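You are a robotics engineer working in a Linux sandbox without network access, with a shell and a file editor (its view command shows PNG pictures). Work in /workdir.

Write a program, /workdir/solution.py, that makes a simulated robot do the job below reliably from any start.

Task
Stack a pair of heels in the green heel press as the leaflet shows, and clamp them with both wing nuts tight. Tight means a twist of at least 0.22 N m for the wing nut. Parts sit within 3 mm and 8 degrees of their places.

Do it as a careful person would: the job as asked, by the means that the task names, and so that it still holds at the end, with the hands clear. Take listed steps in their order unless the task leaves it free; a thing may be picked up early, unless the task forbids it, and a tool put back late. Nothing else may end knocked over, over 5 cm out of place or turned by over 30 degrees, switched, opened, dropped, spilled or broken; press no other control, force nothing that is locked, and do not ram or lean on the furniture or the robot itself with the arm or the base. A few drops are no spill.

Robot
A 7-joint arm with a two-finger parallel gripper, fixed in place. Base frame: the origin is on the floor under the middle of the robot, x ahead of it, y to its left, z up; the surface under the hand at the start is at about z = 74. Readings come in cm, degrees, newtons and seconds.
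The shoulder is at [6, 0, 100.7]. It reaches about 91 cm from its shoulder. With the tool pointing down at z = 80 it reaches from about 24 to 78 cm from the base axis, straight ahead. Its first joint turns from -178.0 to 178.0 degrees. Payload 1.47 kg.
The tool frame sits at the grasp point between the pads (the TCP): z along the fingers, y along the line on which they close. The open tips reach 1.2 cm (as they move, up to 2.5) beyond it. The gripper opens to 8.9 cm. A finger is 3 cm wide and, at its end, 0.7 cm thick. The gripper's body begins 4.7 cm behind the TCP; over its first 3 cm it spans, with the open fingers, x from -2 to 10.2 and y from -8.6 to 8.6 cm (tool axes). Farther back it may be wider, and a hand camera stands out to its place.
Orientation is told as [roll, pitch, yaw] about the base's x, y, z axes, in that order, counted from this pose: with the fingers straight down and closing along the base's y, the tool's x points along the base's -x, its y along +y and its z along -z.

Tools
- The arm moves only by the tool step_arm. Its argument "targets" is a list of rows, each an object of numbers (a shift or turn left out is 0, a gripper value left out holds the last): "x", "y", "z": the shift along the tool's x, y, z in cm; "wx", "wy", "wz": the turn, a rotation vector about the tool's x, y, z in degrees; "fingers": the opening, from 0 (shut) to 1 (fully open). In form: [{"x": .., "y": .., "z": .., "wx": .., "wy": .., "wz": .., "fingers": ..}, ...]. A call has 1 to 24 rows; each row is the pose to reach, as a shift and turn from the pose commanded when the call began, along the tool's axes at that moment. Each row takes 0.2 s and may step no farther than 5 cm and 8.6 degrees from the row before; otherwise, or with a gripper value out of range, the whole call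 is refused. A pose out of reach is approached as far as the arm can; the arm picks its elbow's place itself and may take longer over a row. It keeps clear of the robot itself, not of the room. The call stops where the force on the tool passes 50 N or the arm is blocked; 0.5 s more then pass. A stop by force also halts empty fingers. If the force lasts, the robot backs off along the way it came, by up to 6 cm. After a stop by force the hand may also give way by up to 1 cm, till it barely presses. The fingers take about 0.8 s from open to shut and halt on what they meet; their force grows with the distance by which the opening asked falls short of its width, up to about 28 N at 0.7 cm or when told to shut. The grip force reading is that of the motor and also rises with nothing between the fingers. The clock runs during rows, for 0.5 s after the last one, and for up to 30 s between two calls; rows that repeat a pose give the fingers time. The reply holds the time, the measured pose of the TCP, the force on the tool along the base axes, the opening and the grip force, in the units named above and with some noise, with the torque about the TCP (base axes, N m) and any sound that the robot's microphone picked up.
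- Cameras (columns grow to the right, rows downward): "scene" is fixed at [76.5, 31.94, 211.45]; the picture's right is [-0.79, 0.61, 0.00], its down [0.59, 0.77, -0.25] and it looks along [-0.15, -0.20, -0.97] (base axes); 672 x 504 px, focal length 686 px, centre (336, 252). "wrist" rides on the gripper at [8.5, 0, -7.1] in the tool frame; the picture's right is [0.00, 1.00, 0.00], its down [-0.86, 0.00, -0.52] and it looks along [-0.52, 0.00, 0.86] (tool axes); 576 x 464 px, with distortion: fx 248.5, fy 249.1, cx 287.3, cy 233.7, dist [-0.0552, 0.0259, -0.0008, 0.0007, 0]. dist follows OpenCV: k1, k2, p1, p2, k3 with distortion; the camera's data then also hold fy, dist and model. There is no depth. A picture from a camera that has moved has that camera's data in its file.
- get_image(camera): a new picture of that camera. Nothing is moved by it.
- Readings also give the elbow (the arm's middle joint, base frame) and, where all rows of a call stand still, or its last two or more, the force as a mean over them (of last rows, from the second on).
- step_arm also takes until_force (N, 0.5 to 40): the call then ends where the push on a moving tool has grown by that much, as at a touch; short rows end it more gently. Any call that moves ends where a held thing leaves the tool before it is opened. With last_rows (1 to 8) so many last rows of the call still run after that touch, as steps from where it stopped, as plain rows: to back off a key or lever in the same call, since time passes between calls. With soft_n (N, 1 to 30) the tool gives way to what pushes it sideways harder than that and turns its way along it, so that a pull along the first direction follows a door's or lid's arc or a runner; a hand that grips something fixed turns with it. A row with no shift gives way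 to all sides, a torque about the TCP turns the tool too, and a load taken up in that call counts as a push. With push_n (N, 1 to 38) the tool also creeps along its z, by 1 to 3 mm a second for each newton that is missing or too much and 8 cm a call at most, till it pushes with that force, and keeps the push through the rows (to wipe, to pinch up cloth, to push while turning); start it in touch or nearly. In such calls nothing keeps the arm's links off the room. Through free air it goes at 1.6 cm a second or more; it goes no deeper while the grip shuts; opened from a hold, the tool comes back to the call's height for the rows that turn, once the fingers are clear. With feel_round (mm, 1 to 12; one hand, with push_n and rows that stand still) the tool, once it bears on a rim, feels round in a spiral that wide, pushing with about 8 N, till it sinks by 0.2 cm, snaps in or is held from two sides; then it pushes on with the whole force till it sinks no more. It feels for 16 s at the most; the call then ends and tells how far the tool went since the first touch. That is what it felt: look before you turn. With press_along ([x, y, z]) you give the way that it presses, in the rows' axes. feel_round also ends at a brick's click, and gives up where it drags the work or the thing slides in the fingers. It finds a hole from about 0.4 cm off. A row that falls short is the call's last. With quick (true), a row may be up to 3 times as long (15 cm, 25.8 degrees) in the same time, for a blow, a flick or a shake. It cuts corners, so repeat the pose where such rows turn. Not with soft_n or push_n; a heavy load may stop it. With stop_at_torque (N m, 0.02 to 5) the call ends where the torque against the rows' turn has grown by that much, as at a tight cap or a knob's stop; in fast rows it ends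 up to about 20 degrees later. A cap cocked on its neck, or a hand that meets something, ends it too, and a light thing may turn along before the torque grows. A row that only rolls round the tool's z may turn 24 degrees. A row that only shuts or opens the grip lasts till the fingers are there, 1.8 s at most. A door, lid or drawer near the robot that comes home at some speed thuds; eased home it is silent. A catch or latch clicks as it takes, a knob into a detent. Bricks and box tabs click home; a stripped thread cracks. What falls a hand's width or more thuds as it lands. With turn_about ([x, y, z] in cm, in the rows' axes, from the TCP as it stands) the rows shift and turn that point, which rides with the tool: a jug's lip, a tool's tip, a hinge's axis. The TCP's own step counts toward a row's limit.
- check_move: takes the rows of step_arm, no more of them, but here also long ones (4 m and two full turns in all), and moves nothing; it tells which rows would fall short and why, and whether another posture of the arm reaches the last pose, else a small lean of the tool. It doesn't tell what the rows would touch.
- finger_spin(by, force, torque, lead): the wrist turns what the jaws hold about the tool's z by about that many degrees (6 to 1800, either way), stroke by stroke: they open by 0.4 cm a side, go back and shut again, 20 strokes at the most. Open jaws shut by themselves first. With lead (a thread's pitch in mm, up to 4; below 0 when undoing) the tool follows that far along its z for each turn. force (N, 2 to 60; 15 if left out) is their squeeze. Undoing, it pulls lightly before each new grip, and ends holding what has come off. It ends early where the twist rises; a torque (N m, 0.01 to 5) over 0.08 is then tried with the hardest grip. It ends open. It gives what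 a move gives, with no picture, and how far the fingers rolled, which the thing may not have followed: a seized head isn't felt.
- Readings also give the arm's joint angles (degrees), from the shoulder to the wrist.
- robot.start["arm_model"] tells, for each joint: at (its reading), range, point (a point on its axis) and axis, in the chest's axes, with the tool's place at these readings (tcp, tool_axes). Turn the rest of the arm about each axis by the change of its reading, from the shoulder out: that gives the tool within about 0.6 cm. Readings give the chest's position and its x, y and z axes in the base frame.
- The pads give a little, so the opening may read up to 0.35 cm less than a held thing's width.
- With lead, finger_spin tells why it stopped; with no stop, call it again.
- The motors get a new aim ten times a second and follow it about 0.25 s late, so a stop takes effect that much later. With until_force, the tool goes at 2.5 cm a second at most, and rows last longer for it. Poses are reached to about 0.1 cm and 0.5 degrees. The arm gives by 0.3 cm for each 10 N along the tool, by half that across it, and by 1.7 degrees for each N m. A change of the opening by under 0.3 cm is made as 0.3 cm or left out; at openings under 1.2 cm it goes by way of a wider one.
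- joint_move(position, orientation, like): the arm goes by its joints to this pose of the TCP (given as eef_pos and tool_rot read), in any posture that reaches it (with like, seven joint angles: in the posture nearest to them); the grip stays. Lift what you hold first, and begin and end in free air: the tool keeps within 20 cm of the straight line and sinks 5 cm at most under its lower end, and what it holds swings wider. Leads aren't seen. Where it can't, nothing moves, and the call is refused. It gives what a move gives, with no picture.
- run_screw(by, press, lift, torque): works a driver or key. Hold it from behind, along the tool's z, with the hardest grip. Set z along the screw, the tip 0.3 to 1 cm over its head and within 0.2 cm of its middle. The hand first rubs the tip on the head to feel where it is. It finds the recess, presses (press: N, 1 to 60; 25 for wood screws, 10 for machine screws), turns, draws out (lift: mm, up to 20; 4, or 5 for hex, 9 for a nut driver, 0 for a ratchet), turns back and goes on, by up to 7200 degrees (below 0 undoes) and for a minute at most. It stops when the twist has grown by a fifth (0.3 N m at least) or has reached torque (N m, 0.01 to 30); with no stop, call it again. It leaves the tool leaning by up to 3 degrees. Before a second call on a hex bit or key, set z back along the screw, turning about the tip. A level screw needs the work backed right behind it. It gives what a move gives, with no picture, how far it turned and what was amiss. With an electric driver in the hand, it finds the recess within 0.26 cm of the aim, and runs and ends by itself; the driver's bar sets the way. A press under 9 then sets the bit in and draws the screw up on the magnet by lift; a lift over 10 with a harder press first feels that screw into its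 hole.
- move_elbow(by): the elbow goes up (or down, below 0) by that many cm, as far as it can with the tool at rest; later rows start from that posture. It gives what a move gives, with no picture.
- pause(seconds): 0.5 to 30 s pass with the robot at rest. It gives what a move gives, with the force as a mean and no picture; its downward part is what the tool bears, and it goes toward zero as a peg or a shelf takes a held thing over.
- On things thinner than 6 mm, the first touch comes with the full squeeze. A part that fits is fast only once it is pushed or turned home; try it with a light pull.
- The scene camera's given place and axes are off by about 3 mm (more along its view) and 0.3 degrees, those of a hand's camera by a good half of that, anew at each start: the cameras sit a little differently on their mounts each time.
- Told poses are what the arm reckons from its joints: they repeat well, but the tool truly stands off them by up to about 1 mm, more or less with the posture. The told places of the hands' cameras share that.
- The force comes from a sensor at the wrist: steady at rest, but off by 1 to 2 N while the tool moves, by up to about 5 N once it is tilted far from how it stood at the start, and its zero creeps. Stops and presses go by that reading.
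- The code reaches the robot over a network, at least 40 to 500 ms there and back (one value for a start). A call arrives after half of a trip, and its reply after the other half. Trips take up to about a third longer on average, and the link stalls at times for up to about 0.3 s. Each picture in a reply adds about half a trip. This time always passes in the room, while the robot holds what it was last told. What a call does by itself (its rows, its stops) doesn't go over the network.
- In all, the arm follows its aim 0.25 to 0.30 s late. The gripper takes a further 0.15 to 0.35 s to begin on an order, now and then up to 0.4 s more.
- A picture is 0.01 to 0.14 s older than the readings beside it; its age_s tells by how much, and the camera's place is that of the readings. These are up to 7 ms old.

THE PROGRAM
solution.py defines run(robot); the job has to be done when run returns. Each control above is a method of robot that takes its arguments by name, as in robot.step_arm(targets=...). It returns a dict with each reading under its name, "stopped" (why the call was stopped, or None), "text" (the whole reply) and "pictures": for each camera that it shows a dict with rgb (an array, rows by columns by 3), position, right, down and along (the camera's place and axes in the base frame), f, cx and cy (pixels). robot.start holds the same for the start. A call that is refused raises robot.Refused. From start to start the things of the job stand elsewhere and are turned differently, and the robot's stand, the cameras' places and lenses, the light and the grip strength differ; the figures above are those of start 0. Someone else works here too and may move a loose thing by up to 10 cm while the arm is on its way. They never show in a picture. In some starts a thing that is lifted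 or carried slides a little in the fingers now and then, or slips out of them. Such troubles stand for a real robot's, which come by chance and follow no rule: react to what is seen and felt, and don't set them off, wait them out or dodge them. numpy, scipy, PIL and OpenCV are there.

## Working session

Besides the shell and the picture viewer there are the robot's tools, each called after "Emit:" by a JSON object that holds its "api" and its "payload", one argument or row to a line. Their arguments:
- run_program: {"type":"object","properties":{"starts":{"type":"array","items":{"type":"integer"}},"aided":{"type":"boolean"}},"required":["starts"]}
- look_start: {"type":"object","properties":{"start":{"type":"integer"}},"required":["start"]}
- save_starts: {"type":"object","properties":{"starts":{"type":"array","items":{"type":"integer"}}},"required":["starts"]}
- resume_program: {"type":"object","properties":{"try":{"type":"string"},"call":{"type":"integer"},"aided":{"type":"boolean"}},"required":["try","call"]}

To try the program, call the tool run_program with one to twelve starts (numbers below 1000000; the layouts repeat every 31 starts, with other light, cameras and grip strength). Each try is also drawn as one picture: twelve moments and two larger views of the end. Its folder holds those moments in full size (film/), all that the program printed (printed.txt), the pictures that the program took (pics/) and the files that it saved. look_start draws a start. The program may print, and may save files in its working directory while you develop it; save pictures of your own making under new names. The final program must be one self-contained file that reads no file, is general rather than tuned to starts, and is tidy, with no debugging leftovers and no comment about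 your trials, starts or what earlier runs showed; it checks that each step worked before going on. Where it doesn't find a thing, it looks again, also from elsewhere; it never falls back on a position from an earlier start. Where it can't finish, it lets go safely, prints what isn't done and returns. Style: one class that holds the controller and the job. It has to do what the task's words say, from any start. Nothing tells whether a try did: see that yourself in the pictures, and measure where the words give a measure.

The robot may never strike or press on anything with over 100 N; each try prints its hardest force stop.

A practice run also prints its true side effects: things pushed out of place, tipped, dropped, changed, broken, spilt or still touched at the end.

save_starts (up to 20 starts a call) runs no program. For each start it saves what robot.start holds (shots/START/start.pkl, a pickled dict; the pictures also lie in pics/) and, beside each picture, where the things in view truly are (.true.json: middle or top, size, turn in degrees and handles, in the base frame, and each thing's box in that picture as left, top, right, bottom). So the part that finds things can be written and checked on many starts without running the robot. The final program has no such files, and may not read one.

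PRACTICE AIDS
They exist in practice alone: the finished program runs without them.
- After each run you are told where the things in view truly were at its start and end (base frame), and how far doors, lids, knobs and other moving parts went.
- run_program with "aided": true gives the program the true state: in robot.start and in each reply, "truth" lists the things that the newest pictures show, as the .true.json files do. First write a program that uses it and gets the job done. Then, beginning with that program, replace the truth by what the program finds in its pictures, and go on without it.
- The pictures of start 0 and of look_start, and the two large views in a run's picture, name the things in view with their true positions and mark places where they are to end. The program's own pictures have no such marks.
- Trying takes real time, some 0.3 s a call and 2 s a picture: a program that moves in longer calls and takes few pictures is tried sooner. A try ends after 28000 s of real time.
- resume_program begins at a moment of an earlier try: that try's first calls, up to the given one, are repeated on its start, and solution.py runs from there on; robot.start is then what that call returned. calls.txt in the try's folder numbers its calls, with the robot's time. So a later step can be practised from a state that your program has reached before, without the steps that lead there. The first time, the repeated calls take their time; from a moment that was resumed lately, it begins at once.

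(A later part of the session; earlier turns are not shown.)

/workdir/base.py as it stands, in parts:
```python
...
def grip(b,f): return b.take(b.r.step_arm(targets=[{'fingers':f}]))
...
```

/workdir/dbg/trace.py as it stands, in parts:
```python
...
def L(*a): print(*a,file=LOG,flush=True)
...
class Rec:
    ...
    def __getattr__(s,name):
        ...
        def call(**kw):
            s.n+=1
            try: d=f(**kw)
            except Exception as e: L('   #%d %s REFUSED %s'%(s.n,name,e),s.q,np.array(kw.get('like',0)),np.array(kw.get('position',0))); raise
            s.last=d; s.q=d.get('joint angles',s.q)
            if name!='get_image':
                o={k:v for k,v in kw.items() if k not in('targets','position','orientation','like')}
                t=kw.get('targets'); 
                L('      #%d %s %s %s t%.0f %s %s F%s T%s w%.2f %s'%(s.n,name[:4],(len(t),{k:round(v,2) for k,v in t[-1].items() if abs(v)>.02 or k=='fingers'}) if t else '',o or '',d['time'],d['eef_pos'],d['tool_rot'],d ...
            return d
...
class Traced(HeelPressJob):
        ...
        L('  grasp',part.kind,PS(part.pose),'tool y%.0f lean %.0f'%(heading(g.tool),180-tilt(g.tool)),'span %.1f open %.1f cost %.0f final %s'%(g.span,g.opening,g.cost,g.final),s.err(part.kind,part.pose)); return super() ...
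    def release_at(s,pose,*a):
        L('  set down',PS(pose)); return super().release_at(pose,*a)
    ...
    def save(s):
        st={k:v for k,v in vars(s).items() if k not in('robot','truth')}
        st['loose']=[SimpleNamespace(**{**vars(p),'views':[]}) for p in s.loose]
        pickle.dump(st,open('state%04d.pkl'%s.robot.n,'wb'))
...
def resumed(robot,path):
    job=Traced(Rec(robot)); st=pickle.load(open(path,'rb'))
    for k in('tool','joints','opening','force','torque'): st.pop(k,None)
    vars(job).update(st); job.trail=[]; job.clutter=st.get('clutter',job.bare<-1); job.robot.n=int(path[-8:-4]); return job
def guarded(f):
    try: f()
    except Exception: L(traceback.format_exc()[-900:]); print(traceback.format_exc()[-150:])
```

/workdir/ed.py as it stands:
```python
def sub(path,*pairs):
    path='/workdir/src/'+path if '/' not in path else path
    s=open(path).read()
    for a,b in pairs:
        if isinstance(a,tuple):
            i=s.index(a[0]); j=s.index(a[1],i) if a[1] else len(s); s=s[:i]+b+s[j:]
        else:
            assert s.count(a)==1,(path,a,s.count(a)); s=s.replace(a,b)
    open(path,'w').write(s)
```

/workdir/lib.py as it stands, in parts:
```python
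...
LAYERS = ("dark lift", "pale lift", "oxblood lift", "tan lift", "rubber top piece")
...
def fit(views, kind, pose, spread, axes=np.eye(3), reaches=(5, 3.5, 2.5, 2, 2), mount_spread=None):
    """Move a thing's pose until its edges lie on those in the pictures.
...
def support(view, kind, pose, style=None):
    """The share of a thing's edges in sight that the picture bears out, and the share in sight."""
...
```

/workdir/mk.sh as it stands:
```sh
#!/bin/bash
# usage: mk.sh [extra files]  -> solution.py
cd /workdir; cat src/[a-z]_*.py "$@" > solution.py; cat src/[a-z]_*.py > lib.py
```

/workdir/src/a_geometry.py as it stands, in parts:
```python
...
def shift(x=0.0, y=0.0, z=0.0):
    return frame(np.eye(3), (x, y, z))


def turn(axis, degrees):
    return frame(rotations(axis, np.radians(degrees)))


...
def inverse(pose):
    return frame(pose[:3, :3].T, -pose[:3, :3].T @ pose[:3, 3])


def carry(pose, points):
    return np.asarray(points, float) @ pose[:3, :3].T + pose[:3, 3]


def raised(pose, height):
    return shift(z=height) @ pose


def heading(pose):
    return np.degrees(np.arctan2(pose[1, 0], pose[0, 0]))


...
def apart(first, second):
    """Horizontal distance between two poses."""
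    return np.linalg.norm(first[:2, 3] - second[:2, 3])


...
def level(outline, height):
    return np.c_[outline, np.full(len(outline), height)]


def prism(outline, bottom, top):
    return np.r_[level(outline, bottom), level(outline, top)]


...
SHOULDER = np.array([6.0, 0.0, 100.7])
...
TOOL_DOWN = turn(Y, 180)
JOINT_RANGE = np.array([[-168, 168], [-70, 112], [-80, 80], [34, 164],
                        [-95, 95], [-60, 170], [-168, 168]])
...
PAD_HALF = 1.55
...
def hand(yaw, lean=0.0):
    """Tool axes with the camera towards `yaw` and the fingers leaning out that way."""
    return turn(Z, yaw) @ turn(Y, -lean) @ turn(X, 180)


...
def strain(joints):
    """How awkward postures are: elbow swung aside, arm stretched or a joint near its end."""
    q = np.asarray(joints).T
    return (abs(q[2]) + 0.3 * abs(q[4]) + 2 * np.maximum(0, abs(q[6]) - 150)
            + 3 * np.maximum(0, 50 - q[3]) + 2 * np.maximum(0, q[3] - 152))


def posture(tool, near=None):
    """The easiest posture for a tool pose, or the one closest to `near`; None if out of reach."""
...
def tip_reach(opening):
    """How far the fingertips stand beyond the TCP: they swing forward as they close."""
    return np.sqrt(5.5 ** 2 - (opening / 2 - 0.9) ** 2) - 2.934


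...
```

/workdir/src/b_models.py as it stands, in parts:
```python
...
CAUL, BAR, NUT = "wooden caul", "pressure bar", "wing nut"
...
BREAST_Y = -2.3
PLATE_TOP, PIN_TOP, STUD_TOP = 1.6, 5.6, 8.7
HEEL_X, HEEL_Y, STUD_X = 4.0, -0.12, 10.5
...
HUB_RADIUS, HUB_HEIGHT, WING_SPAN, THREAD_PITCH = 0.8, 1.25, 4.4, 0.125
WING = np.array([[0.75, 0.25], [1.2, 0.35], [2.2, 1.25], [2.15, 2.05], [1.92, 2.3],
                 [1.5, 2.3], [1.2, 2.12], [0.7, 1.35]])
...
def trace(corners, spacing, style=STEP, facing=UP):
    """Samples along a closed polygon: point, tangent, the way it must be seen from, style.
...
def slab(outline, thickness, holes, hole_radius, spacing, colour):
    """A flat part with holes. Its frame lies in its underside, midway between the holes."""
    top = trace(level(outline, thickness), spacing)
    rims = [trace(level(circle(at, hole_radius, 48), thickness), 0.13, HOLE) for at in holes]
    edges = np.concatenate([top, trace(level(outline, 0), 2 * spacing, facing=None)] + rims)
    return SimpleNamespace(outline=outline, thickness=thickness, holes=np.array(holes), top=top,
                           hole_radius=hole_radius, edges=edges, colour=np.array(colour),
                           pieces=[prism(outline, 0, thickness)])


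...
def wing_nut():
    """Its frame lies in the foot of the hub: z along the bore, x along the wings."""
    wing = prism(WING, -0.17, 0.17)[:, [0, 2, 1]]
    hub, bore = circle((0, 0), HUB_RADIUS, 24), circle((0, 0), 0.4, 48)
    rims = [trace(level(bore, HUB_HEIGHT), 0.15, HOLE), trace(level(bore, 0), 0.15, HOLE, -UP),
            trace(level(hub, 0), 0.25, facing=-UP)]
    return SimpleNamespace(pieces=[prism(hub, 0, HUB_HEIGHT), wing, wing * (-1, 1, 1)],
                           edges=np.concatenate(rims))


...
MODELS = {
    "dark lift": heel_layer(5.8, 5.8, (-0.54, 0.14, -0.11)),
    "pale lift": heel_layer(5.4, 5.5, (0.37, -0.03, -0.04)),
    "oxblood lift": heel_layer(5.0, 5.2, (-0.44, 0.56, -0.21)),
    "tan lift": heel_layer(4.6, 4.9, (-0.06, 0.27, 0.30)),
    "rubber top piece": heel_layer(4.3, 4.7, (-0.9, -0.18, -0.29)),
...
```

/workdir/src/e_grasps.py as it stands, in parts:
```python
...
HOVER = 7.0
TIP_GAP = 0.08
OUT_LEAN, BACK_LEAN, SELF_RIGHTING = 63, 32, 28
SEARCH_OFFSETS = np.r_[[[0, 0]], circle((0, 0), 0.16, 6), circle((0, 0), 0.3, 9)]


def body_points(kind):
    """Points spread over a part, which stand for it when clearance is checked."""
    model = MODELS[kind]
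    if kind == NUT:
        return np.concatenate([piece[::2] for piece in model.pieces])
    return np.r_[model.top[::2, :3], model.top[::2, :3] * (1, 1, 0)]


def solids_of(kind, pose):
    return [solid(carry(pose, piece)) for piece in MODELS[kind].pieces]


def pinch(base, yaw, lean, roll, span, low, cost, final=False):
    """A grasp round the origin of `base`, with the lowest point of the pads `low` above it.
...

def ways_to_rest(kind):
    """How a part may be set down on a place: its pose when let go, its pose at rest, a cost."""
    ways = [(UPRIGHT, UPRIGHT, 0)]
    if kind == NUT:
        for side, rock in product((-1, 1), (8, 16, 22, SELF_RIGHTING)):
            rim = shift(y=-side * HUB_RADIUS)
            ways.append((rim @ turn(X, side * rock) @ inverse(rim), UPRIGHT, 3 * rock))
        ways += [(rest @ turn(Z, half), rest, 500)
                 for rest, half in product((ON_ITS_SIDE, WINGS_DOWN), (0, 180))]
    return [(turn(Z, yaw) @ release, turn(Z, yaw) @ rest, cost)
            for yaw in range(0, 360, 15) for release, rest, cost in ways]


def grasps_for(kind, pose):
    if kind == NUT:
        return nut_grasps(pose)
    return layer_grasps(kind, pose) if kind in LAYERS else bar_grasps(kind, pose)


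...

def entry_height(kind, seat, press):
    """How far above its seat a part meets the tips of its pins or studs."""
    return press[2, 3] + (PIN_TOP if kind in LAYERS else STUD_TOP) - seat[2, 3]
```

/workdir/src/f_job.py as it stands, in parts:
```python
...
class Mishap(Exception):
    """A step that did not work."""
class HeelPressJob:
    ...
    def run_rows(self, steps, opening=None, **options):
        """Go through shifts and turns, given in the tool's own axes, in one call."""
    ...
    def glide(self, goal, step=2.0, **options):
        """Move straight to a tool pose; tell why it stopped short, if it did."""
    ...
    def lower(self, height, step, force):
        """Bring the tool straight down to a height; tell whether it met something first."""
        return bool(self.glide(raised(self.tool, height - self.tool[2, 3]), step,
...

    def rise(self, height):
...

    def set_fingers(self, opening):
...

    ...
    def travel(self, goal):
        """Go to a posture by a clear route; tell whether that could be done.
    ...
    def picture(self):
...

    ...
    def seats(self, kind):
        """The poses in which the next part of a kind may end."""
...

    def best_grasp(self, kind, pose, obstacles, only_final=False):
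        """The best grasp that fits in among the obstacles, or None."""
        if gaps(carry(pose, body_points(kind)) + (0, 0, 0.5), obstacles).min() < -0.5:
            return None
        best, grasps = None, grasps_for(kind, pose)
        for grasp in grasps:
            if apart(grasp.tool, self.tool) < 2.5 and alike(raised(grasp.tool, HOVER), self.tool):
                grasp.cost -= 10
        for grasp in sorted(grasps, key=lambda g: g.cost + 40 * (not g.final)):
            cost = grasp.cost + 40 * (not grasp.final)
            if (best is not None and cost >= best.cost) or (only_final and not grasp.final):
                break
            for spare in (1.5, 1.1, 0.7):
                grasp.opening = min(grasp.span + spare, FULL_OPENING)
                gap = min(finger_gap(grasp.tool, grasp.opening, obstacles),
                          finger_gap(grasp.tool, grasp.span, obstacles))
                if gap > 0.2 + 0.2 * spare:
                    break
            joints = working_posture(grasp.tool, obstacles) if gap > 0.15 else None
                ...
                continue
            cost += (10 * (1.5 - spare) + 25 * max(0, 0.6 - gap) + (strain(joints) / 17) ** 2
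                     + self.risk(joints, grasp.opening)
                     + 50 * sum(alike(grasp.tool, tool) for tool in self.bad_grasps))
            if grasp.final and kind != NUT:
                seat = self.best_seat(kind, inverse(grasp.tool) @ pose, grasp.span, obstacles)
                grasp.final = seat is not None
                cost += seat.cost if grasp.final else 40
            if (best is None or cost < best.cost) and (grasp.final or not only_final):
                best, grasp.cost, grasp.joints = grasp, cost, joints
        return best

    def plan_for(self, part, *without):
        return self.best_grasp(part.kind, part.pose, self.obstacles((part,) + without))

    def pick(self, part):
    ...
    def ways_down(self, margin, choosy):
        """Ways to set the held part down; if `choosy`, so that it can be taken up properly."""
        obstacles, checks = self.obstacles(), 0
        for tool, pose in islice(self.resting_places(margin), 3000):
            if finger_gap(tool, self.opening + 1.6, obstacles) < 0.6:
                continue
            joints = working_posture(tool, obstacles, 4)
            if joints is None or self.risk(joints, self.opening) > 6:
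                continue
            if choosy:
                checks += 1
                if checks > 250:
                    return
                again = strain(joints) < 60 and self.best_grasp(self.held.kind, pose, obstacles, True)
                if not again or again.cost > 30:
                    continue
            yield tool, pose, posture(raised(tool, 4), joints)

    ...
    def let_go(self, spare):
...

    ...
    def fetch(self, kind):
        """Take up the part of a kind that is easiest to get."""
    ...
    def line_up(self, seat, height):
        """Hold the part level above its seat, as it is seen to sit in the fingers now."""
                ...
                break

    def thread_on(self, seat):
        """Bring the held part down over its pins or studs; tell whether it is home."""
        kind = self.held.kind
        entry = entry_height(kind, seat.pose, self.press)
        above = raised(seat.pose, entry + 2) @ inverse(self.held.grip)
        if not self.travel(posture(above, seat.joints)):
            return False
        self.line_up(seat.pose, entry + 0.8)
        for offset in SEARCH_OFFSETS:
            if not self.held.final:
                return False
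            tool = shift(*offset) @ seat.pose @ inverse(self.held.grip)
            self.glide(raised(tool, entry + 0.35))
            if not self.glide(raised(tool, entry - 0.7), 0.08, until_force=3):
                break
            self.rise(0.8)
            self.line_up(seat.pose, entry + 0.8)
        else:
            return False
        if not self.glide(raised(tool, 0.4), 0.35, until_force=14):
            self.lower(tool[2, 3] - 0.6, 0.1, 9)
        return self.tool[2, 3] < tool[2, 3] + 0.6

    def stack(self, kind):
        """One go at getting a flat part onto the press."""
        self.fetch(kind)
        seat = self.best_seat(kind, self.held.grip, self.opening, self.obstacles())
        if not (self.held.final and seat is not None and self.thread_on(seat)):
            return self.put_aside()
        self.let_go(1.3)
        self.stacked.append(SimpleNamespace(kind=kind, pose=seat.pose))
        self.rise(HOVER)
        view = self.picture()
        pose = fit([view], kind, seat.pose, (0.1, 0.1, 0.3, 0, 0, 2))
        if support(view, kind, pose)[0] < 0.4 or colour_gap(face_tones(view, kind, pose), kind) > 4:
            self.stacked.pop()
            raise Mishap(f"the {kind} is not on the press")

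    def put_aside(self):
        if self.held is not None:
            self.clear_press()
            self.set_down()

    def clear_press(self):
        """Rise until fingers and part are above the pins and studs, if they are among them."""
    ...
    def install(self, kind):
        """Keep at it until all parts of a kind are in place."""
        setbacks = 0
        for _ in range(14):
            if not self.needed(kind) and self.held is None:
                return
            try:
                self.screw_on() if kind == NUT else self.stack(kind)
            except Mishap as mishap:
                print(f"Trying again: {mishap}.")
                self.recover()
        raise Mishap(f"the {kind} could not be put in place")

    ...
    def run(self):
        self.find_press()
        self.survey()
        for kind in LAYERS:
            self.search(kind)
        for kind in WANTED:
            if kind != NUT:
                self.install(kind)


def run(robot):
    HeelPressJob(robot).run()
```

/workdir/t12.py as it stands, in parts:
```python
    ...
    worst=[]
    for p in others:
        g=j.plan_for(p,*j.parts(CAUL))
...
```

```bash
cd /workdir && python - <<'EOF'
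from ed import sub
sub('a_geometry.py',('[34, 164]','[34, 184]'))
sub('b_models.py',
('''    return SimpleNamespace(outline=outline, thickness=thickness, holes=np.array(holes), top=top,
                           hole_radius=hole_radius, edges=edges, colour=np.array(colour),
                           pieces=[prism(outline, 0, thickness)])''',
'''    return SimpleNamespace(outline=outline, thickness=thickness, top=top, edges=edges,
                           colour=np.array(colour), pieces=[prism(outline, 0, thickness)],
                           skin=prism(top[::2, :2], 0, thickness))'''),
('''    return SimpleNamespace(pieces=[prism(hub, 0, HUB_HEIGHT), wing, wing * (-1, 1, 1)],
                           edges=np.concatenate(rims))''',
'''    blade = trace(level(WING, 0), 0.3)[:, [0, 2, 1]]
    return SimpleNamespace(pieces=[prism(hub, 0, HUB_HEIGHT), wing, wing * (-1, 1, 1)],
                           edges=np.concatenate(rims),
                           skin=np.r_[prism(hub[::2], 0, HUB_HEIGHT), blade, blade * (-1, 1, 1)])'''))
sub('e_grasps.py',
(('def body_points(kind):','def solids_of'),''),
('''def ways_to_rest(kind):''','''def makeshift_grasps(kind, pose):
    """From any side and on any bit of a small part, for where there is little room."""
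    points = carry(pose, MODELS[kind].skin)
    under = shift(*points.mean(0)[:2], points[:, 2].min())
    grasps = []
    for yaw, lean, roll, back in product(range(0, 360, 15), range(-45, 61, 15), (0, -8, 8),
                                         (0, 1, 2, -1, -2)):
        base = under @ turn(Z, yaw) @ shift(back)
        local = carry(inverse(pinch(base, 0, lean, 0, 3, TIP_GAP, 0).tool), points)
        local = local[(abs(local[:, 0]) < PAD_HALF) & (local[:, 2] < tip_reach(3))]
        if len(local) < 10:
            continue
        left, right = local[local[:, 1].argsort()[[0, -1]]]
        span, middle = right[1] - left[1], (right[1] + left[1]) / 2
        slant = np.hypot(*(right - left)[::2]) / span
        if span > 0.8 and span * abs(roll) < 26:
            grasps.append(pinch(base @ shift(y=-middle), 0, lean, roll, span, TIP_GAP,
                                25 + 8 * abs(back) + 25 * slant))
    return grasps


def ways_to_rest(kind):'''))
import re
s=open('src/f_job.py').read()
s=re.sub(r'body_points\(([\w.]+)\)',r'MODELS[\1].skin',s)
open('src/f_job.py','w').write(s)
sub('f_job.py',
('''    def best_grasp(self, kind, pose, obstacles, only_final=False):
        """The best grasp that fits in among the obstacles, or None."""''',
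'''    def best_grasp(self, kind, pose, grasps, obstacles):
        """The best of some grasps that fits in among the obstacles, or None."""'''),
('''        best, grasps = None, grasps_for(kind, pose)
''','''        best = None
'''),
('''            if (best is not None and cost >= best.cost) or (only_final and not grasp.final):''','''            if best is not None and cost >= best.cost:'''),
('''            if (best is None or cost < best.cost) and (grasp.final or not only_final):''','''            if best is None or cost < best.cost:'''),
('''        return self.best_grasp(part.kind, part.pose, self.obstacles((part,) + without))
''','''        """The grasp to take a part with, were some other parts not there; or None."""
        kind, pose, obstacles = part.kind, part.pose, self.obstacles((part,) + without)
        grasp = self.best_grasp(kind, pose, grasps_for(kind, pose), obstacles)
        if kind not in (CAUL, BAR) and (grasp is None or grasp.cost > 75):
            grasps = grasps_for(kind, pose) + makeshift_grasps(kind, pose)
            grasp = self.best_grasp(kind, pose, grasps, obstacles)
        return grasp
'''),
('''                again = strain(joints) < 60 and self.best_grasp(self.held.kind, pose, obstacles, True)
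''','''                grasps = [grasp for grasp in grasps_for(kind, pose) if grasp.final]
                again = strain(joints) < 60 and self.best_grasp(kind, pose, grasps, obstacles)
'''),
('''        obstacles, checks = self.obstacles(), 0
''','''        kind, obstacles, checks = self.held.kind, self.obstacles(), 0
'''))
EOF
grep -n "holes\b\|hole_radius" src/*.py | head; ./mk.sh dbg/trace.py; sed -i "s/    for p in others:/    for p in others*('all' in sys.argv):/" t12.py
(timeout 550 python t12.py 0 > v/o0.txt 2>&1 & timeout 550 python t12.py 1 > v/o1.txt 2>&1; wait; sort -n v/o0.txt v/o1.txt | grep -E " r c|NONE|rror" | head -40)
```

```text
src/b_models.py:36:def slab(outline, thickness, holes, hole_radius, spacing, colour):
src/b_models.py:37:    """A flat part with holes. Its frame lies in its underside, midway between the holes."""
src/b_models.py:39:    rims = [trace(level(circle(at, hole_radius, 48), thickness), 0.13, HOLE) for at in holes]
src/d_finding.py:109:        holes, holes_seen = support(view, kind, pose, HOLE)
src/d_finding.py:110:        sound = (agree > (0.55 if kind in LAYERS else 0.68) and holes > 0.35 and holes_seen > 0.4
4 2  ['t90 r c82 l8 s6 w3.1', 't90 F c14 l45 s30 w4.4']
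5 2  ['t90 F c39 l0 s2 w4.4', 't90 r c73 l0 s55 w2.8']
9 2  ['t90 r c58 l0 s28 w2.3', 't90 F c20 l10 s43 w4.4']
10 2  ['t90 r c64 l30 s6 w4.4', 't90 r c60 l15 s16 w2.3']
11 2  ['t90 r c69 l0 s2 w3.5', 't90 F c34 l0 s59 w4.4']
12 2  ['t90 F c5 l55 s28 w4.4', 't90 r c63 l30 s7 w2.3']
13 2  ['t90 F c13 l45 s27 w4.4', 't90 r c69 l0 s3 w4.3']
14 2  ['t90 r c72 l15 s1 w4.4', 't90 F c16 l45 s42 w4.4']
15 2  ['t90 r c64 l0 s1 w4.4', 't90 r c55 l0 s5 w2.3']
17 2  ['t90 r c106 l45 s21 w2.8', 't90 r c63 l30 s4 w2.3']
19 2  ['t90 r c75 l0 s2 w4.0', 't90 F c23 l0 s20 w4.4']
22 2  ['t90 F c14 l10 s4 w4.4', 't90 r c80 l0 s52 w2.3']
23 2  ['t90 r c59 l15 s3 w2.3', 't90 F c20 l45 s54 w4.4']
25 2  ['t90 F c14 l10 s8 w4.4', 't90 r c76 l45 s25 w2.8']
26 2  ['t90 r c63 l30 s10 w2.3', 't90 F c30 l0 s49 w4.4']
29 2  ['t90 F c2 l63 s27 w4.4', 't90 r c63 l30 s10 w2.3']
30 2  ['t90 r c75 l15 s12 w3.5', 't90 F c32 l0 s55 w4.4']
```

```bash
cd /workdir && python - <<'EOF'
from ed import sub
sub('e_grasps.py',
('''SEARCH_OFFSETS =''','''SNUG, TIGHT = 0.1, 0.33
LEAD_IN, ROUND_THE_WINGS = 0.38, 5.8
SEARCH_OFFSETS ='''),
('''def entry_height(''','''def bearing(pose):
    """The direction in which a place lies from the shoulder."""
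    x, y, _ = pose[:3, 3] - SHOULDER
    return np.degrees(np.arctan2(y, x))


def on_stud(stud, roll, height=0.0):
    """The tool pose that holds a nut on a stud by its hub, the wrist rolled clockwise by `roll`."""
    tips = BAR_TOP - STUD_TOP + 0.45 + height
    return shift(*carry(stud, (0, 0, tips + tip_reach(2 * HUB_RADIUS)))) @ hand(bearing(stud) - roll)


def entry_height('''))
sub('b_models.py',('PLATE_TOP, PIN_TOP, STUD_TOP = 1.6, 5.6, 8.7','PLATE_TOP, PIN_TOP, BAR_TOP, STUD_TOP = 1.6, 5.6, 7.6, 8.7'))
sub('f_job.py',
('''    def put_aside(self):''','''    def wrist_roll(self):
        return (bearing(self.tool) - heading(self.tool) + 180) % 360 - 180

    def roll_wrist(self, roll, step, **options):
        """Turn the hand about its own axis to a roll; tell why it stopped short, if it did."""
        angle = roll - self.wrist_roll()
        count = int(abs(angle) / step) + 1
        for calls in np.array_split(np.ones(count), count // 24 + 1):
            steps = np.cumsum(calls)[:, None] * (0, 0, 0, 0, 0, angle / count)
            stopped = self.run_rows(steps, **options)
            if stopped:
                break
        return stopped

    def go_over_stud(self, stud, roll):
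        joints = posture(on_stud(stud, 0, 5.5))
        if joints is None or not self.travel(np.r_[joints[:6], joints[6] + roll]):
            raise Mishap("a stud cannot be reached")

    def screw_on(self):
        """One go at getting a wing nut onto the thread of a free stud."""
        self.fetch(NUT)
        if not (self.held.final and self.held.width < 2 and self.catch_thread()):
            self.put_aside()

    def catch_thread(self):
        """Set the held nut on a stud, turn it and pull at it; tell whether it stays there."""
        stud = min(self.seats(NUT), key=lambda seat: apart(seat, self.tool))
        self.go_over_stud(stud, -155)
        seat = shift(*stud[:3, 3]) @ turn(Z, heading(self.tool @ self.held.grip))
        self.line_up(seat, 0.8)
        if not self.held.final or self.held.grip[2, 2] > -0.98:
            return False
        tool = seat @ inverse(self.held.grip)
        self.glide(raised(tool, 0.4))
        self.lower(tool[2, 3] - 0.8, 0.08, 3)
        self.run_rows(np.zeros((3, 6)), push_n=6, feel_round=3)
        if not 0.15 < tool[2, 3] - self.tool[2, 3] < 0.8:
            return False
        self.roll_wrist(100, 8, push_n=6, turn_about=self.held.grip[:3, 3].tolist())
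        height = self.tool[2, 3]
        self.glide(raised(self.tool, 1.0), 0.08, until_force=10)
        if self.tool[2, 3] > height + 0.35:
            return False
        gap = STUD_TOP - BAR_TOP - LEAD_IN - THREAD_PITCH * 255 / 360
        self.stacked.append(SimpleNamespace(kind=NUT, stud=stud, pose=raised(stud, -0.8), gap=gap,
                                            roll=self.wrist_roll()))
        self.let_go(ROUND_THE_WINGS - self.opening)
        self.rise(5.5)
        return True

    def grip_hub(self, nut):
        """Wind the wrist back and close the fingers on the hub of a nut that is on its stud."""
        roll = (nut.roll + 120) % 180 - 120
        tool = on_stud(nut.stud, roll)
        if apart(self.tool, tool) < 1 and self.tool[2, 3] < tool[2, 3] + 1:
            self.roll_wrist(roll, 23)
        else:
            self.clear_press()
            self.set_fingers(ROUND_THE_WINGS)
            self.go_over_stud(nut.stud, roll)
            if self.glide(raised(tool, 0.3), 0.5, until_force=5):
                raise Mishap("the fingers met something beside a stud")
        self.glide(tool)
        self.set_fingers(0)

    def stroke(self, nut, torque, step):
        """Turn a nut by up to half a turn; tell how far it went and whether it met the torque."""
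        self.grip_hub(nut)
        start = self.wrist_roll()
        stopped = self.roll_wrist(start + 180 if start < -50 else start + 90, step, stop_at_torque=torque)
        turned = self.wrist_roll() - start
        nut.roll = self.wrist_roll() - 12 * bool(stopped)
        nut.gap -= THREAD_PITCH * turned / 360
        self.set_fingers(ROUND_THE_WINGS)
        return turned, bool(stopped)

    def put_aside(self):'''))
EOF
cat > dbg/e8.py <<'EOF'
def run(robot):
    job=resumed(robot,'/workdir/runs/020_start9/state0603.pkl'); job.robot.n=650
    def see(nut):
        v=job.picture(); R=[]
        for r in (0,-20,20):
            g=shift(*nut.stud[:2,3],job.press[2,3]+BAR_TOP+nut.gap)@turn(Z,bearing(nut.stud)-nut.roll+r)
            p=fit([v],NUT,g,(.05,.05,.3,0,0,15)); R.append((support(v,NUT,p)[0],p))
        a,p=max(R,key=lambda r:r[0]); L('SEE agree %.2f gap %.3f count %.3f roll %.0f/%.0f'%(a,p[2,3]-job.press[2,3]-BAR_TOP,nut.gap,(bearing(nut.stud)-heading(p)+120)%180-120,(nut.roll+120)%180-120))
    def go():
        stud=job.seats(NUT)[0]; job.held=None
        job.stacked.append(SimpleNamespace(kind=NUT,stud=stud,pose=raised(stud,-.8),gap=1.1-LEAD_IN-.125*(192+9*180)/360,roll=job.wrist_roll()))
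        see(job.stacked[-1]); job.rise(5.5); see(job.stacked[-1])
        job.install(NUT)
        nut=job.stacked[-1]; see(nut)
        while nut.gap>.12: L('STROKE',job.stroke(nut,SNUG,12)); see(nut)
        job.save(); L('saved',job.robot.n)
    guarded(go)
EOF
./mk.sh dbg/trace.py dbg/e8.py; sed -n 648,652p runs/021_start9/calls.txt | cut -c1-150
```

```text
648 1040.6 s step_arm
649 1044.2 s step_arm
650 1046.0 s step_arm
651 1048.2 s step_arm
652 1049.3 s step_arm
```

Emit:
{"api": "resume_program", "payload": {
  "try": "021_start9",
  "call": 650
}}

```text
start 9: the program ran to its end; ended at 1326 s after 150 calls; force stops 0; side effects: none; picture: runs/023_start9/film.png
truly, at the start (base frame, cm): dark lift middle [69.3, 3.5, 74.4], turned -120.0 degrees; dark lift middle [29.3, -2.2, 74.4], turned 169.0 degrees; pale lift middle [37.3, 19.0, 74.4], turned 39.0 degrees; pale lift middle [67.9, 15.9, 74.4], turned -147.0 degrees; oxblood lift middle [33.8, -14.3, 74.4], turned -22.0 degrees; oxblood lift middle [84.6, -5.0, 74.4], turned -9.0 degrees; tan lift middle [41.4, 9.6, 74.4], turned -174.0 degrees; tan lift middle [31.6, 7.6, 74.4], turned -10.0 degrees; rubber top piece middle [72.7, -9.3, 74.4], turned 40.0 degrees; rubber top piece middle [53.9, 19.5, 74.4], turned -68.0 degrees; wooden caul middle [52.0, -11.2, 75.8], turned 180.0 degrees; pressure bar middle [52.0, -17.3, 75.6], turned 180.0 degrees; wing nut middle [76.0, -15.1, 74.8], turned -1.0 degrees; wing nut middle [25.8, -21.8, 74.8], turned -80.0 degrees; leaflet middle [52.0, -29.6, 87.3], turned 180.0 degrees; bar rest middle [52.0, -14.0, 74.6], turned 180.0 degrees
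truly, at the end (base frame, cm): dark lift middle [48.1, -2.0, 76.0], turned 180.0 degrees; dark lift middle [56.0, -1.9, 76.0], turned 180.0 degrees; pale lift middle [56.0, -1.8, 76.8], turned 180.0 degrees; pale lift middle [48.1, -1.9, 76.8], turned 180.0 degrees; oxblood lift middle [56.0, -1.7, 77.6], turned 180.0 degrees; oxblood lift middle [48.1, -1.7, 77.6], turned -180.0 degrees; tan lift middle [56.0, -1.5, 78.4], turned 180.0 degrees; tan lift middle [48.1, -1.5, 78.4], turned -180.0 degrees; rubber top piece middle [48.0, -1.4, 79.2], turned -179.0 degrees; rubber top piece middle [56.0, -1.5, 79.2], turned 180.0 degrees; wooden caul middle [52.1, -1.6, 80.2], turned -180.0 degrees; pressure bar middle [52.1, -1.5, 81.2], turned 180.0 degrees; wing nut middle [62.5, -1.5, 82.8], turned -74.0 degrees; wing nut middle [41.5, -1.5, 82.8], turned 115.0 degrees; bar rest middle [52.0, -14.0, 74.6], turned 180.0 degrees; leaflet middle [52.0, -29.6, 87.3], turned 180.0 degrees
```

```bash
cd /workdir && grep -vE "#[0-9]+ (join|pict|step)" runs/023_start9/log.txt | cut -c1-220 | head -70
```

```text
SEE agree 0.77 gap 0.074 count 0.091 roll -108/-87
SEE agree 0.82 gap 0.064 count 0.091 roll -107/-87
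FETCH wing nut at call 653 cpu 2
  grasp wing nut (27.15 -21.66 74.80 y-80.5 t90.0) tool y-170 lean 10 span 4.4 open 5.9 cost 10 final True 
    grip wing nut [-0.18 -0.07  1.58] up [ 0.99 -0.02 -0.16] x [-0.02 -1.   -0.  ] shift 0.66 final True agree 0.64 
  set down (33.61 -12.20 74.80 y-75.0 t90.0)
FETCH wing nut at call 671 cpu 5
  grasp wing nut (33.79 -12.09 75.33 y-74.6 t121.0) tool y-165 lean 0 span 4.4 open 5.9 cost 57 final False 
    grip wing nut [-0.83 -0.04  1.09] up [ 0.86 -0.01  0.51] x [-0.01 -1.   -0.  ] shift 0.11 final False agree 0.86 
  set down (53.49 15.00 75.33 y-90.0 t121.0)
FETCH wing nut at call 695 cpu 9
  grasp wing nut (53.51 15.05 75.33 y-90.3 t121.0) tool y-0 lean 63 span 4.4 open 5.9 cost 20 final True 
    grip wing nut [0.17 0.01 3.15] up [-0.83  0.   -0.56] x [0. 1. 0.] shift 0.07 final True agree 0.79 
  set down (50.00 15.00 74.00 y-90.0 t0.0)
FETCH wing nut at call 717 cpu 13
  grasp wing nut (50.29 14.93 73.98 y89.5 t0.0) tool y-90 lean 0 span 1.6 open 3.1 cost -10 final True 
    grip wing nut [ 0.04 -0.13  2.8 ] up [-0.02  0.01 -1.  ] x [-1.   -0.    0.02] shift 0.16 final True agree 0.77 
    grip wing nut [ 0.03 -0.03  2.69] up [-0.02  0.01 -1.  ] x [-1.    0.    0.02] shift 0.15 final True agree 0.84 
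    grip wing nut [ 0.04 -0.04  2.62] up [-0.02  0.   -1.  ] x [-1.    0.    0.02] shift 0.07 final True agree 0.85 
SEE agree 0.81 gap 0.559 count 0.631 roll -84/-80
STROKE (np.float64(179.67398894711835), False)
SEE agree 0.76 gap 0.535 count 0.569 roll -85/-80
STROKE (np.float64(179.97125745953718), False)
SEE agree 0.75 gap 0.466 count 0.507 roll -85/-80
STROKE (np.float64(180.2027204499097), False)
SEE agree 0.71 gap 0.397 count 0.444 roll -86/-79
STROKE (np.float64(180.04325164574016), False)
SEE agree 0.76 gap 0.313 count 0.381 roll -99/-79
STROKE (np.float64(180.02371139724903), False)
SEE agree 0.76 gap 0.261 count 0.319 roll -99/-79
STROKE (np.float64(180.13767224877338), False)
SEE agree 0.78 gap 0.208 count 0.256 roll -99/-78
STROKE (np.float64(179.99008414606703), False)
SEE agree 0.74 gap 0.159 count 0.194 roll -99/-78
STROKE (np.float64(180.0167814476727), False)
SEE agree 0.73 gap 0.094 count 0.131 roll -99/-78
STROKE (np.float64(161.86234211662176), True)
SEE agree 0.50 gap -0.005 count 0.075 roll -108/-108
saved 800
```

```bash
cd /workdir && grep -E "step" runs/023_start9/log.txt | cut -c1-250 | tail -7; grep -E "push_n|until_force': 10|until_force': 3" runs/023_start9/log.txt | cut -c1-300; cat > dbg/e9.py <<'EOF'
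def run(robot):
    job=resumed(robot,'/workdir/runs/023_start9/state0800.pkl')
    def go():
        A,B=job.stacked[-2:]
        for nut,lim,n in ((B,.15,12),(A,.25,30),(B,.36,20),(A,.36,20),(B,.36,20)):
            job.grip_hub(nut); out=[]; r0=job.wrist_roll()
            for i in range(n):
                job.run_rows([[0,0,0,0,0,3],[0,0,0,0,0,6]]+[[0,0,0,0,0,6]]*2); out.append('%.0f:%.2f'%(job.wrist_roll()-r0,job.torque[2]))
                if job.torque[2]>lim: break
            L('NUT','A' if nut is A else 'B',' '.join(out),'w',job.opening,'F',job.force)
            nut.roll=job.wrist_roll()-12; job.set_fingers(ROUND_THE_WINGS)
        job.rise(6); job.picture()
    guarded(go)
EOF
./mk.sh dbg/trace.py dbg/e9.py
```

```text
      #792 step (16, {'wz': 180.0}) {'stop_at_torque': 0.1} t1313 [41.53, -1.5, 84.64] [0.0, -0.1, 75.8] F[-2.9, -0.5, -0.5] T[-0.04, -0.08, 0.01] w1.60 
      #793 step (1, {'fingers': 0.65})  t1314 [41.62, -1.48, 84.67] [-0.1, -0.1, 75.8] F[-0.1, 0.4, -1.4] T[-0.06, -0.03, 0.0] w5.76 
      #795 step (8, {'wz': -180.04})  t1317 [41.57, -1.44, 84.68] [-0.1, 0.0, -104.1] F[-0.1, 0.4, -1.5] T[-0.07, -0.03, 0.01] w5.76 
      #796 step (2, {'x': -0.06, 'y': 0.05, 'wx': -0.1, 'wz': 0.1})  t1318 [41.67, -1.54, 84.69] [-0.1, 0.1, -104.5] F[-0.2, 0.3, -1.3] T[-0.05, -0.04, 0.0] w5.76 
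      #797 step (1, {'fingers': 0.0})  t1320 [41.55, -1.52, 84.67] [-0.3, 0.0, -104.4] F[-2.9, 0.9, -0.3] T[-0.04, 0.03, 0.02] w1.60 
      #798 step (16, {'wz': 180.0}) {'stop_at_torque': 0.1} t1324 [41.52, -1.48, 84.63] [-0.2, 0.0, 93.8] F[-1.0, 0.3, -1.0] T[-0.02, -0.02, -0.09] w1.60 stopped in row 15: the torque grew by the amount asked; the commanded 
      #799 step (1, {'fingers': 0.65})  t1326 [41.52, -1.48, 84.64] [-0.2, 0.0, 94.1] F[-0.3, 0.3, -1.0] T[-0.05, -0.06, 0.01] w5.80 
      #736 step (16, {'x': 0.03, 'z': 1.17}) {'until_force': 3} t1193 [41.57, -1.46, 85.5] [0.4, -1.4, -27.9] F[-0.3, 0.2, -0.4] T[-0.05, -0.03, 0.0] w1.67 stopped in row 6: the force on the tool changed by as much as was aske
      #737 step (3, {}) {'push_n': 6, 'feel_round': 3} t1201 [41.42, -1.44, 85.14] [-0.1, -1.2, -27.7] F[0.6, 0.3, -0.8] T[-0.04, -0.05, 0.0] w1.67 stopped in row 3: it sank and bears again, or is held from two sides; 
      #738 step (16, {'wz': 127.31}) {'push_n': 6, 'turn_about': [0.03751753707279448, -0.037324071646406054, 2.624021822233132]} t1205 [41.56, -1.44, 85.04] [1.0, 0.8, -155.0] F[-0.3, 2.9, 6.8] T[0.05, -0.03, 0.03] w1.67 
      #739 step (16, {'wz': 127.31}) {'push_n': 6, 'turn_about': [0.03751753707279448, -0.037324071646406054, 2.624021822233132]} t1209 [41.49, -1.53, 84.94] [-1.3, 0.7, 77.6] F[-0.6, -1.1, 5.6] T[-0.06, 0.12, 0.03] w1.67 
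      #740 step (14, {'y': -0.02, 'z': -1.0}) {'until_force': 10} t1211 [41.49, -1.53, 84.95] [-1.3, 0.7, 77.5] F[3.2, -2.2, -1.7] T[-0.09, 0.0, -0.02] w1.67 stopped in row 10: the force on the tool changed by as much as was ask
```

Emit:
{"api": "resume_program", "payload": {
  "try": "023_start9",
  "call": 800
}}

```text
start 9: the program ran to its end; ended at 1527 s after 129 calls; force stops 0; side effects: none; picture: runs/024_start9/film.png
truly, at the start (base frame, cm): dark lift middle [69.3, 3.5, 74.4], turned -120.0 degrees; dark lift middle [29.3, -2.2, 74.4], turned 169.0 degrees; pale lift middle [37.3, 19.0, 74.4], turned 39.0 degrees; pale lift middle [67.9, 15.9, 74.4], turned -147.0 degrees; oxblood lift middle [33.8, -14.3, 74.4], turned -22.0 degrees; oxblood lift middle [84.6, -5.0, 74.4], turned -9.0 degrees; tan lift middle [41.4, 9.6, 74.4], turned -174.0 degrees; tan lift middle [31.6, 7.6, 74.4], turned -10.0 degrees; rubber top piece middle [72.7, -9.3, 74.4], turned 40.0 degrees; rubber top piece middle [53.9, 19.5, 74.4], turned -68.0 degrees; wooden caul middle [52.0, -11.2, 75.8], turned 180.0 degrees; pressure bar middle [52.0, -17.3, 75.6], turned 180.0 degrees; wing nut middle [76.0, -15.1, 74.8], turned -1.0 degrees; wing nut middle [25.8, -21.8, 74.8], turned -80.0 degrees; leaflet middle [52.0, -29.6, 87.3], turned 180.0 degrees; bar rest middle [52.0, -14.0, 74.6], turned 180.0 degrees
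truly, at the end (base frame, cm): dark lift middle [48.1, -2.0, 76.0], turned 180.0 degrees; dark lift middle [56.0, -1.9, 76.0], turned 180.0 degrees; pale lift middle [56.0, -1.8, 76.8], turned 180.0 degrees; pale lift middle [48.1, -1.9, 76.8], turned -180.0 degrees; oxblood lift middle [56.0, -1.7, 77.6], turned 180.0 degrees; oxblood lift middle [48.1, -1.7, 77.6], turned -180.0 degrees; tan lift middle [56.0, -1.5, 78.4], turned 180.0 degrees; tan lift middle [48.1, -1.5, 78.4], turned -180.0 degrees; rubber top piece middle [48.0, -1.4, 79.2], turned -179.0 degrees; rubber top piece middle [56.0, -1.5, 79.2], turned 180.0 degrees; wooden caul middle [52.1, -1.6, 80.2], turned -180.0 degrees; pressure bar middle [52.1, -1.5, 81.2], turned 180.0 degrees; wing nut middle [62.5, -1.5, 82.7], turned -1.0 degrees; wing nut middle [41.5, -1.5, 82.7], turned -114.0 degrees; bar rest middle [52.0, -14.0, 74.6], turned 180.0 degrees; leaflet middle [52.0, -29.6, 87.3], turned 180.0 degrees
```

```bash
cd /workdir && grep -vE "#[0-9]+ (join|pict|step)" runs/024_start9/log.txt | cut -c1-420 | head -30
```

```text
NUT B 6:-0.02 12:0.09 18:0.13 24:0.19 w 1.6 F [-3.4 -1.   0.1]
NUT A 6:0.03 12:0.03 18:0.03 24:0.03 30:0.04 36:0.03 42:0.04 48:0.04 54:0.04 60:0.03 66:0.03 72:0.03 78:0.03 84:0.03 90:0.04 96:0.03 102:0.02 108:0.02 114:0.04 120:0.03 126:0.04 132:0.03 138:0.04 144:0.03 150:0.03 156:0.04 162:0.02 168:0.05 174:0.04 180:0.03 w 1.6 F [-0.6  2.5 -1.2]
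NUT B 6:0.00 12:0.00 17:0.28 24:0.05 30:0.02 36:0.05 42:0.04 48:0.04 54:0.04 60:0.04 66:0.04 72:0.04 78:0.02 84:0.01 90:0.01 96:0.03 102:0.03 108:0.04 114:0.04 120:0.04 w 1.6 F [-3.7 -0.4 -0.8]
NUT A 6:0.03 12:0.03 18:0.04 24:0.04 30:0.03 36:0.03 42:-0.02 48:-0.03 54:0.01 60:0.03 66:0.03 72:0.03 78:0.02 84:0.02 90:0.01 96:0.03 102:0.03 108:0.03 114:0.04 120:0.03 w 1.6 F [-4.1  1.6 -0.4]
NUT B 6:0.01 12:0.03 18:0.02 24:0.03 30:0.03 36:0.01 42:0.03 48:0.02 54:-0.03 60:0.01 66:0.00 72:0.02 78:0.01 84:-0.02 90:-0.02 96:0.04 102:0.02 108:0.04 114:0.02 120:0.02 w 1.6 F [-2.3  0.1 -0.2]
```

```bash
cd /workdir && cat > dbg/e9.py <<'EOF'
def run(robot):
    job=resumed(robot,'/workdir/runs/023_start9/state0800.pkl'); job.robot.n=929
    def go():
        A,B=job.stacked[-2:]; A.roll=bearing(A.stud)+1+8; B.roll=bearing(B.stud)+114+8
        for nut,lim,n in ((A,.2,15),(B,.2,15),(A,.3,15),(B,.3,15),(A,.4,15),(B,.4,15),(A,.4,15),(B,.4,15)):
            job.grip_hub(nut); out=[]; r0=job.wrist_roll()
            for i in range(n):
                job.run_rows([[0,0,0,0,0,3],[0,0,0,0,0,6]]+[[0,0,0,0,0,6]]*2); out.append('%.0f:%.2f'%(job.wrist_roll()-r0,job.torque[2]))
                if job.torque[2]>lim: break
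            L('NUT','A' if nut is A else 'B',' '.join(out),'w',job.opening,'F',job.force)
            nut.roll=job.wrist_roll()-12; job.set_fingers(ROUND_THE_WINGS)
        job.rise(6); job.picture(); job.save()
    guarded(go)
EOF
./mk.sh dbg/trace.py dbg/e9.py; tail -2 runs/024_start9/calls.txt
```

```text
928 1526.3 s step_arm
929 1526.4 s get_image
```

Emit:
{"api": "resume_program", "payload": {
  "try": "024_start9",
  "call": 929
}}

```text
start 9: the program ran to its end; ended at 1716 s after 116 calls; force stops 0; side effects: none; picture: runs/025_start9/film.png
truly, at the start (base frame, cm): dark lift middle [69.3, 3.5, 74.4], turned -120.0 degrees; dark lift middle [29.3, -2.2, 74.4], turned 169.0 degrees; pale lift middle [37.3, 19.0, 74.4], turned 39.0 degrees; pale lift middle [67.9, 15.9, 74.4], turned -147.0 degrees; oxblood lift middle [33.8, -14.3, 74.4], turned -22.0 degrees; oxblood lift middle [84.6, -5.0, 74.4], turned -9.0 degrees; tan lift middle [41.4, 9.6, 74.4], turned -174.0 degrees; tan lift middle [31.6, 7.6, 74.4], turned -10.0 degrees; rubber top piece middle [72.7, -9.3, 74.4], turned 40.0 degrees; rubber top piece middle [53.9, 19.5, 74.4], turned -68.0 degrees; wooden caul middle [52.0, -11.2, 75.8], turned 180.0 degrees; pressure bar middle [52.0, -17.3, 75.6], turned 180.0 degrees; wing nut middle [76.0, -15.1, 74.8], turned -1.0 degrees; wing nut middle [25.8, -21.8, 74.8], turned -80.0 degrees; leaflet middle [52.0, -29.6, 87.3], turned 180.0 degrees; bar rest middle [52.0, -14.0, 74.6], turned 180.0 degrees
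truly, at the end (base frame, cm): dark lift middle [48.1, -2.0, 76.0], turned 180.0 degrees; dark lift middle [56.0, -1.9, 76.0], turned 180.0 degrees; pale lift middle [56.0, -1.8, 76.8], turned 180.0 degrees; pale lift middle [48.1, -1.9, 76.8], turned 180.0 degrees; oxblood lift middle [56.0, -1.7, 77.6], turned 180.0 degrees; oxblood lift middle [48.1, -1.7, 77.6], turned -180.0 degrees; tan lift middle [56.0, -1.5, 78.4], turned 180.0 degrees; tan lift middle [48.1, -1.5, 78.4], turned -180.0 degrees; rubber top piece middle [48.0, -1.4, 79.2], turned -179.0 degrees; rubber top piece middle [56.0, -1.4, 79.2], turned 180.0 degrees; wooden caul middle [52.1, -1.5, 80.2], turned -180.0 degrees; pressure bar middle [52.1, -1.5, 81.2], turned 180.0 degrees; wing nut middle [62.5, -1.5, 82.7], turned -128.0 degrees; wing nut middle [41.5, -1.5, 82.7], turned 153.0 degrees; bar rest middle [52.0, -14.0, 74.6], turned 180.0 degrees; leaflet middle [52.0, -29.6, 87.3], turned 180.0 degrees
```

```bash
cd /workdir && grep -vE "#[0-9]+ (join|pict|step)" runs/025_start9/log.txt | cut -c1-420 | head -30
```

```text
NUT A 6:0.02 12:0.03 18:0.01 24:0.02 30:0.00 36:-0.01 42:-0.01 48:0.00 54:0.03 60:0.02 66:0.03 72:0.02 78:0.02 84:-0.01 90:0.03 w 1.67 F [ 0.8  0.5 -3.4]
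NUT B 6:0.03 12:0.02 18:0.01 24:0.03 30:0.02 36:0.00 42:0.02 48:0.02 54:0.04 60:0.03 66:0.01 72:0.03 78:0.05 84:0.04 90:-0.03 w 1.64 F [-0.2  0.9 -1. ]
NUT A 6:0.08 11:0.09 18:0.08 24:-0.03 30:0.00 36:0.10 42:0.18 47:0.26 53:0.34 w 1.6 F [-3.9  0.9 -0.7]
NUT B 6:0.01 12:0.00 18:0.04 24:0.10 29:0.54 w 1.6 F [ 0.2  0.  -0.9]
NUT A 6:-0.02 11:0.18 17:0.54 w 1.6 F [ 0.4  1.2 -0.9]
NUT B 6:-0.06 11:0.27 16:1.25 w 1.8 F [ 1.5 -0.7 -0.7]
NUT A 6:0.02 12:0.28 16:0.48 w 1.64 F [-3.6  1.4  0.2]
NUT B 6:-0.11 10:1.21 w 1.67 F [ 0.2 -0.3 -0.7]
```

```bash
cd /workdir
python - <<'EOF'
from ed import sub
sub('e_grasps.py',
('''SNUG, TIGHT = 0.1, 0.33
LEAD_IN, ROUND_THE_WINGS = 0.38, 5.8
''','''FREE_RUNNING, SNUG, TIGHT = 0.09, 0.2, 0.42
LEAD_IN, ROUND_THE_WINGS, WING_PLAY = 0.33, 5.8, 10
'''))
sub('f_job.py',
(('    def thread_on(self, seat):','    def stack(self, kind):'),'''    def feel_for_hole(self):
        """Press the held part down gently and slide it round until it sinks."""
        self.run_rows(np.zeros((3, 6)), push_n=6, feel_round=3,
                      press_along=(-self.tool[2, :3]).tolist())

    def thread_on(self, seat):
        """Bring the held part down over its pins or studs; tell whether it is home."""
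        kind = self.held.kind
        entry = entry_height(kind, seat.pose, self.press)
        above = raised(seat.pose, entry + 2) @ inverse(self.held.grip)
        if not self.travel(posture(above, seat.joints)):
            return False
        for offset in SEARCH_OFFSETS[:3 if kind in LAYERS else None]:
            self.line_up(seat.pose, entry + 0.8)
            if not self.held.final:
                return False
            tool = shift(*offset) @ seat.pose @ inverse(self.held.grip)
            self.glide(raised(tool, entry + 0.35))
            if not self.glide(raised(tool, entry - 0.7), 0.08, until_force=3):
                break
            if kind in LAYERS:
                self.feel_for_hole()
                if self.tool[2, 3] < tool[2, 3] + entry - 0.6:
                    break
            self.rise(1.0)
        else:
            return False
        if self.tool[2, 3] > tool[2, 3] + 0.4:
            if not self.lower(tool[2, 3] + 0.4, 0.35, 14):
                self.lower(tool[2, 3] - 0.6, 0.1, 9)
        return self.tool[2, 3] < tool[2, 3] + 0.4

'''),
('''        self.run_rows(np.zeros((3, 6)), push_n=6, feel_round=3)
''','''        self.feel_for_hole()
'''),
(('    def stroke(self, nut, torque, step):','    def put_aside(self):'),'''    def stroke(self, nut, torque, angle):
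        """Turn a nut by up to an angle, slowly where it goes hard; tell whether it met the torque."""
        zero = self.grip_hub(nut)
        start = self.wrist_roll()
        end = min(start + angle + WING_PLAY, 110)
        stopped = met = False
        for _ in range(30):
            if met or (self.wrist_roll() > end - 2 and not stopped):
                break
            load = self.torque[2] - zero
            hard = stopped or load > FREE_RUNNING - 0.02
            step = 0.7 if hard else 12 if nut.gap > 0.1 else 2.5
            roll = self.wrist_roll() + 23 * step
            stopped = bool(self.roll_wrist(
                roll if hard else min(roll, end), step,
                stop_at_torque=max(torque - load, 0.03) if hard else FREE_RUNNING))
            met = hard and stopped
        nut.roll = self.wrist_roll() - WING_PLAY
        nut.gap -= THREAD_PITCH * (nut.roll - start) / 360
        self.set_fingers(ROUND_THE_WINGS)
        return met

    def clamp(self):
        """Run both nuts down to just above the bar, then tighten them by turns."""
        nuts = [part for part in self.stacked[::-1] if part.kind == NUT]
        for nut in nuts:
            for _ in range(16):
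                angle = (nut.gap - 0.05) / THREAD_PITCH * 360
                if angle < 15 or self.stroke(nut, TIGHT, angle):
                    break
        for torque in (SNUG, TIGHT, TIGHT):
            for _ in range(14):
                nuts.reverse()
                if all([self.stroke(nut, torque, 60) for nut in nuts]):
                    break
            else:
                raise Mishap("the wing nuts did not come tight")

'''),
('''        """Wind the wrist back and close the fingers on the hub of a nut that is on its stud."""''',
'''        """Wind the wrist back and grip a nut on its stud; give the torque read before gripping."""'''),
('''        self.glide(tool)
        self.set_fingers(0)
''','''        self.glide(tool)
        zero = self.torque[2]
        self.set_fingers(0)
        if abs(self.opening - 2 * HUB_RADIUS) > 0.6:
            self.set_fingers(ROUND_THE_WINGS)
            raise Mishap("the fingers did not close on the hub of a wing nut")
        return zero
'''),
('''        self.let_go(ROUND_THE_WINGS - self.opening)
        self.rise(5.5)
''','''        self.let_go(ROUND_THE_WINGS - self.opening)
        self.rise(HOVER)
'''),
('''                                            roll=self.wrist_roll()))''','''                                            roll=self.wrist_roll() - WING_PLAY))'''),
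('''        setbacks = 0
''',''),
('''            if kind != NUT:
                self.install(kind)
''','''            self.install(kind)
        self.clamp()
        self.rise(15)
'''))
s=open('dbg/trace.py').read()
s=s.replace('''    def release_at(s,pose,*a):''','''    def stroke(s,nut,t,a):
        g=nut.gap; r=super().stroke(nut,t,a); L('  stroke x%.0f T%.2f gap %.3f->%.3f'%(nut.stud[0,3],t,g,nut.gap),r); return r
    def feel_for_hole(s):
        z=s.tool[2,3]; super().feel_for_hole(); L('  feel',s.robot.last.get('the tool went since the first touch'),'dz %.2f'%(s.tool[2,3]-z),(s.robot.last['stopped'] or '')[:60])
    def release_at(s,pose,*a):''')
s=s.replace('''            if name!='get_image':
''','''            for ln in d['text'].split('\\n'):
                if 'sound' in ln or 'heard' in ln: L('SOUND',s.n,ln)
            if name!='get_image':
''')
open('dbg/trace.py','w').write(s)
EOF
./mk.sh dbg/trace.py; python -c "import solution" ; rm -f log.txt
```

```text
(no output)
```

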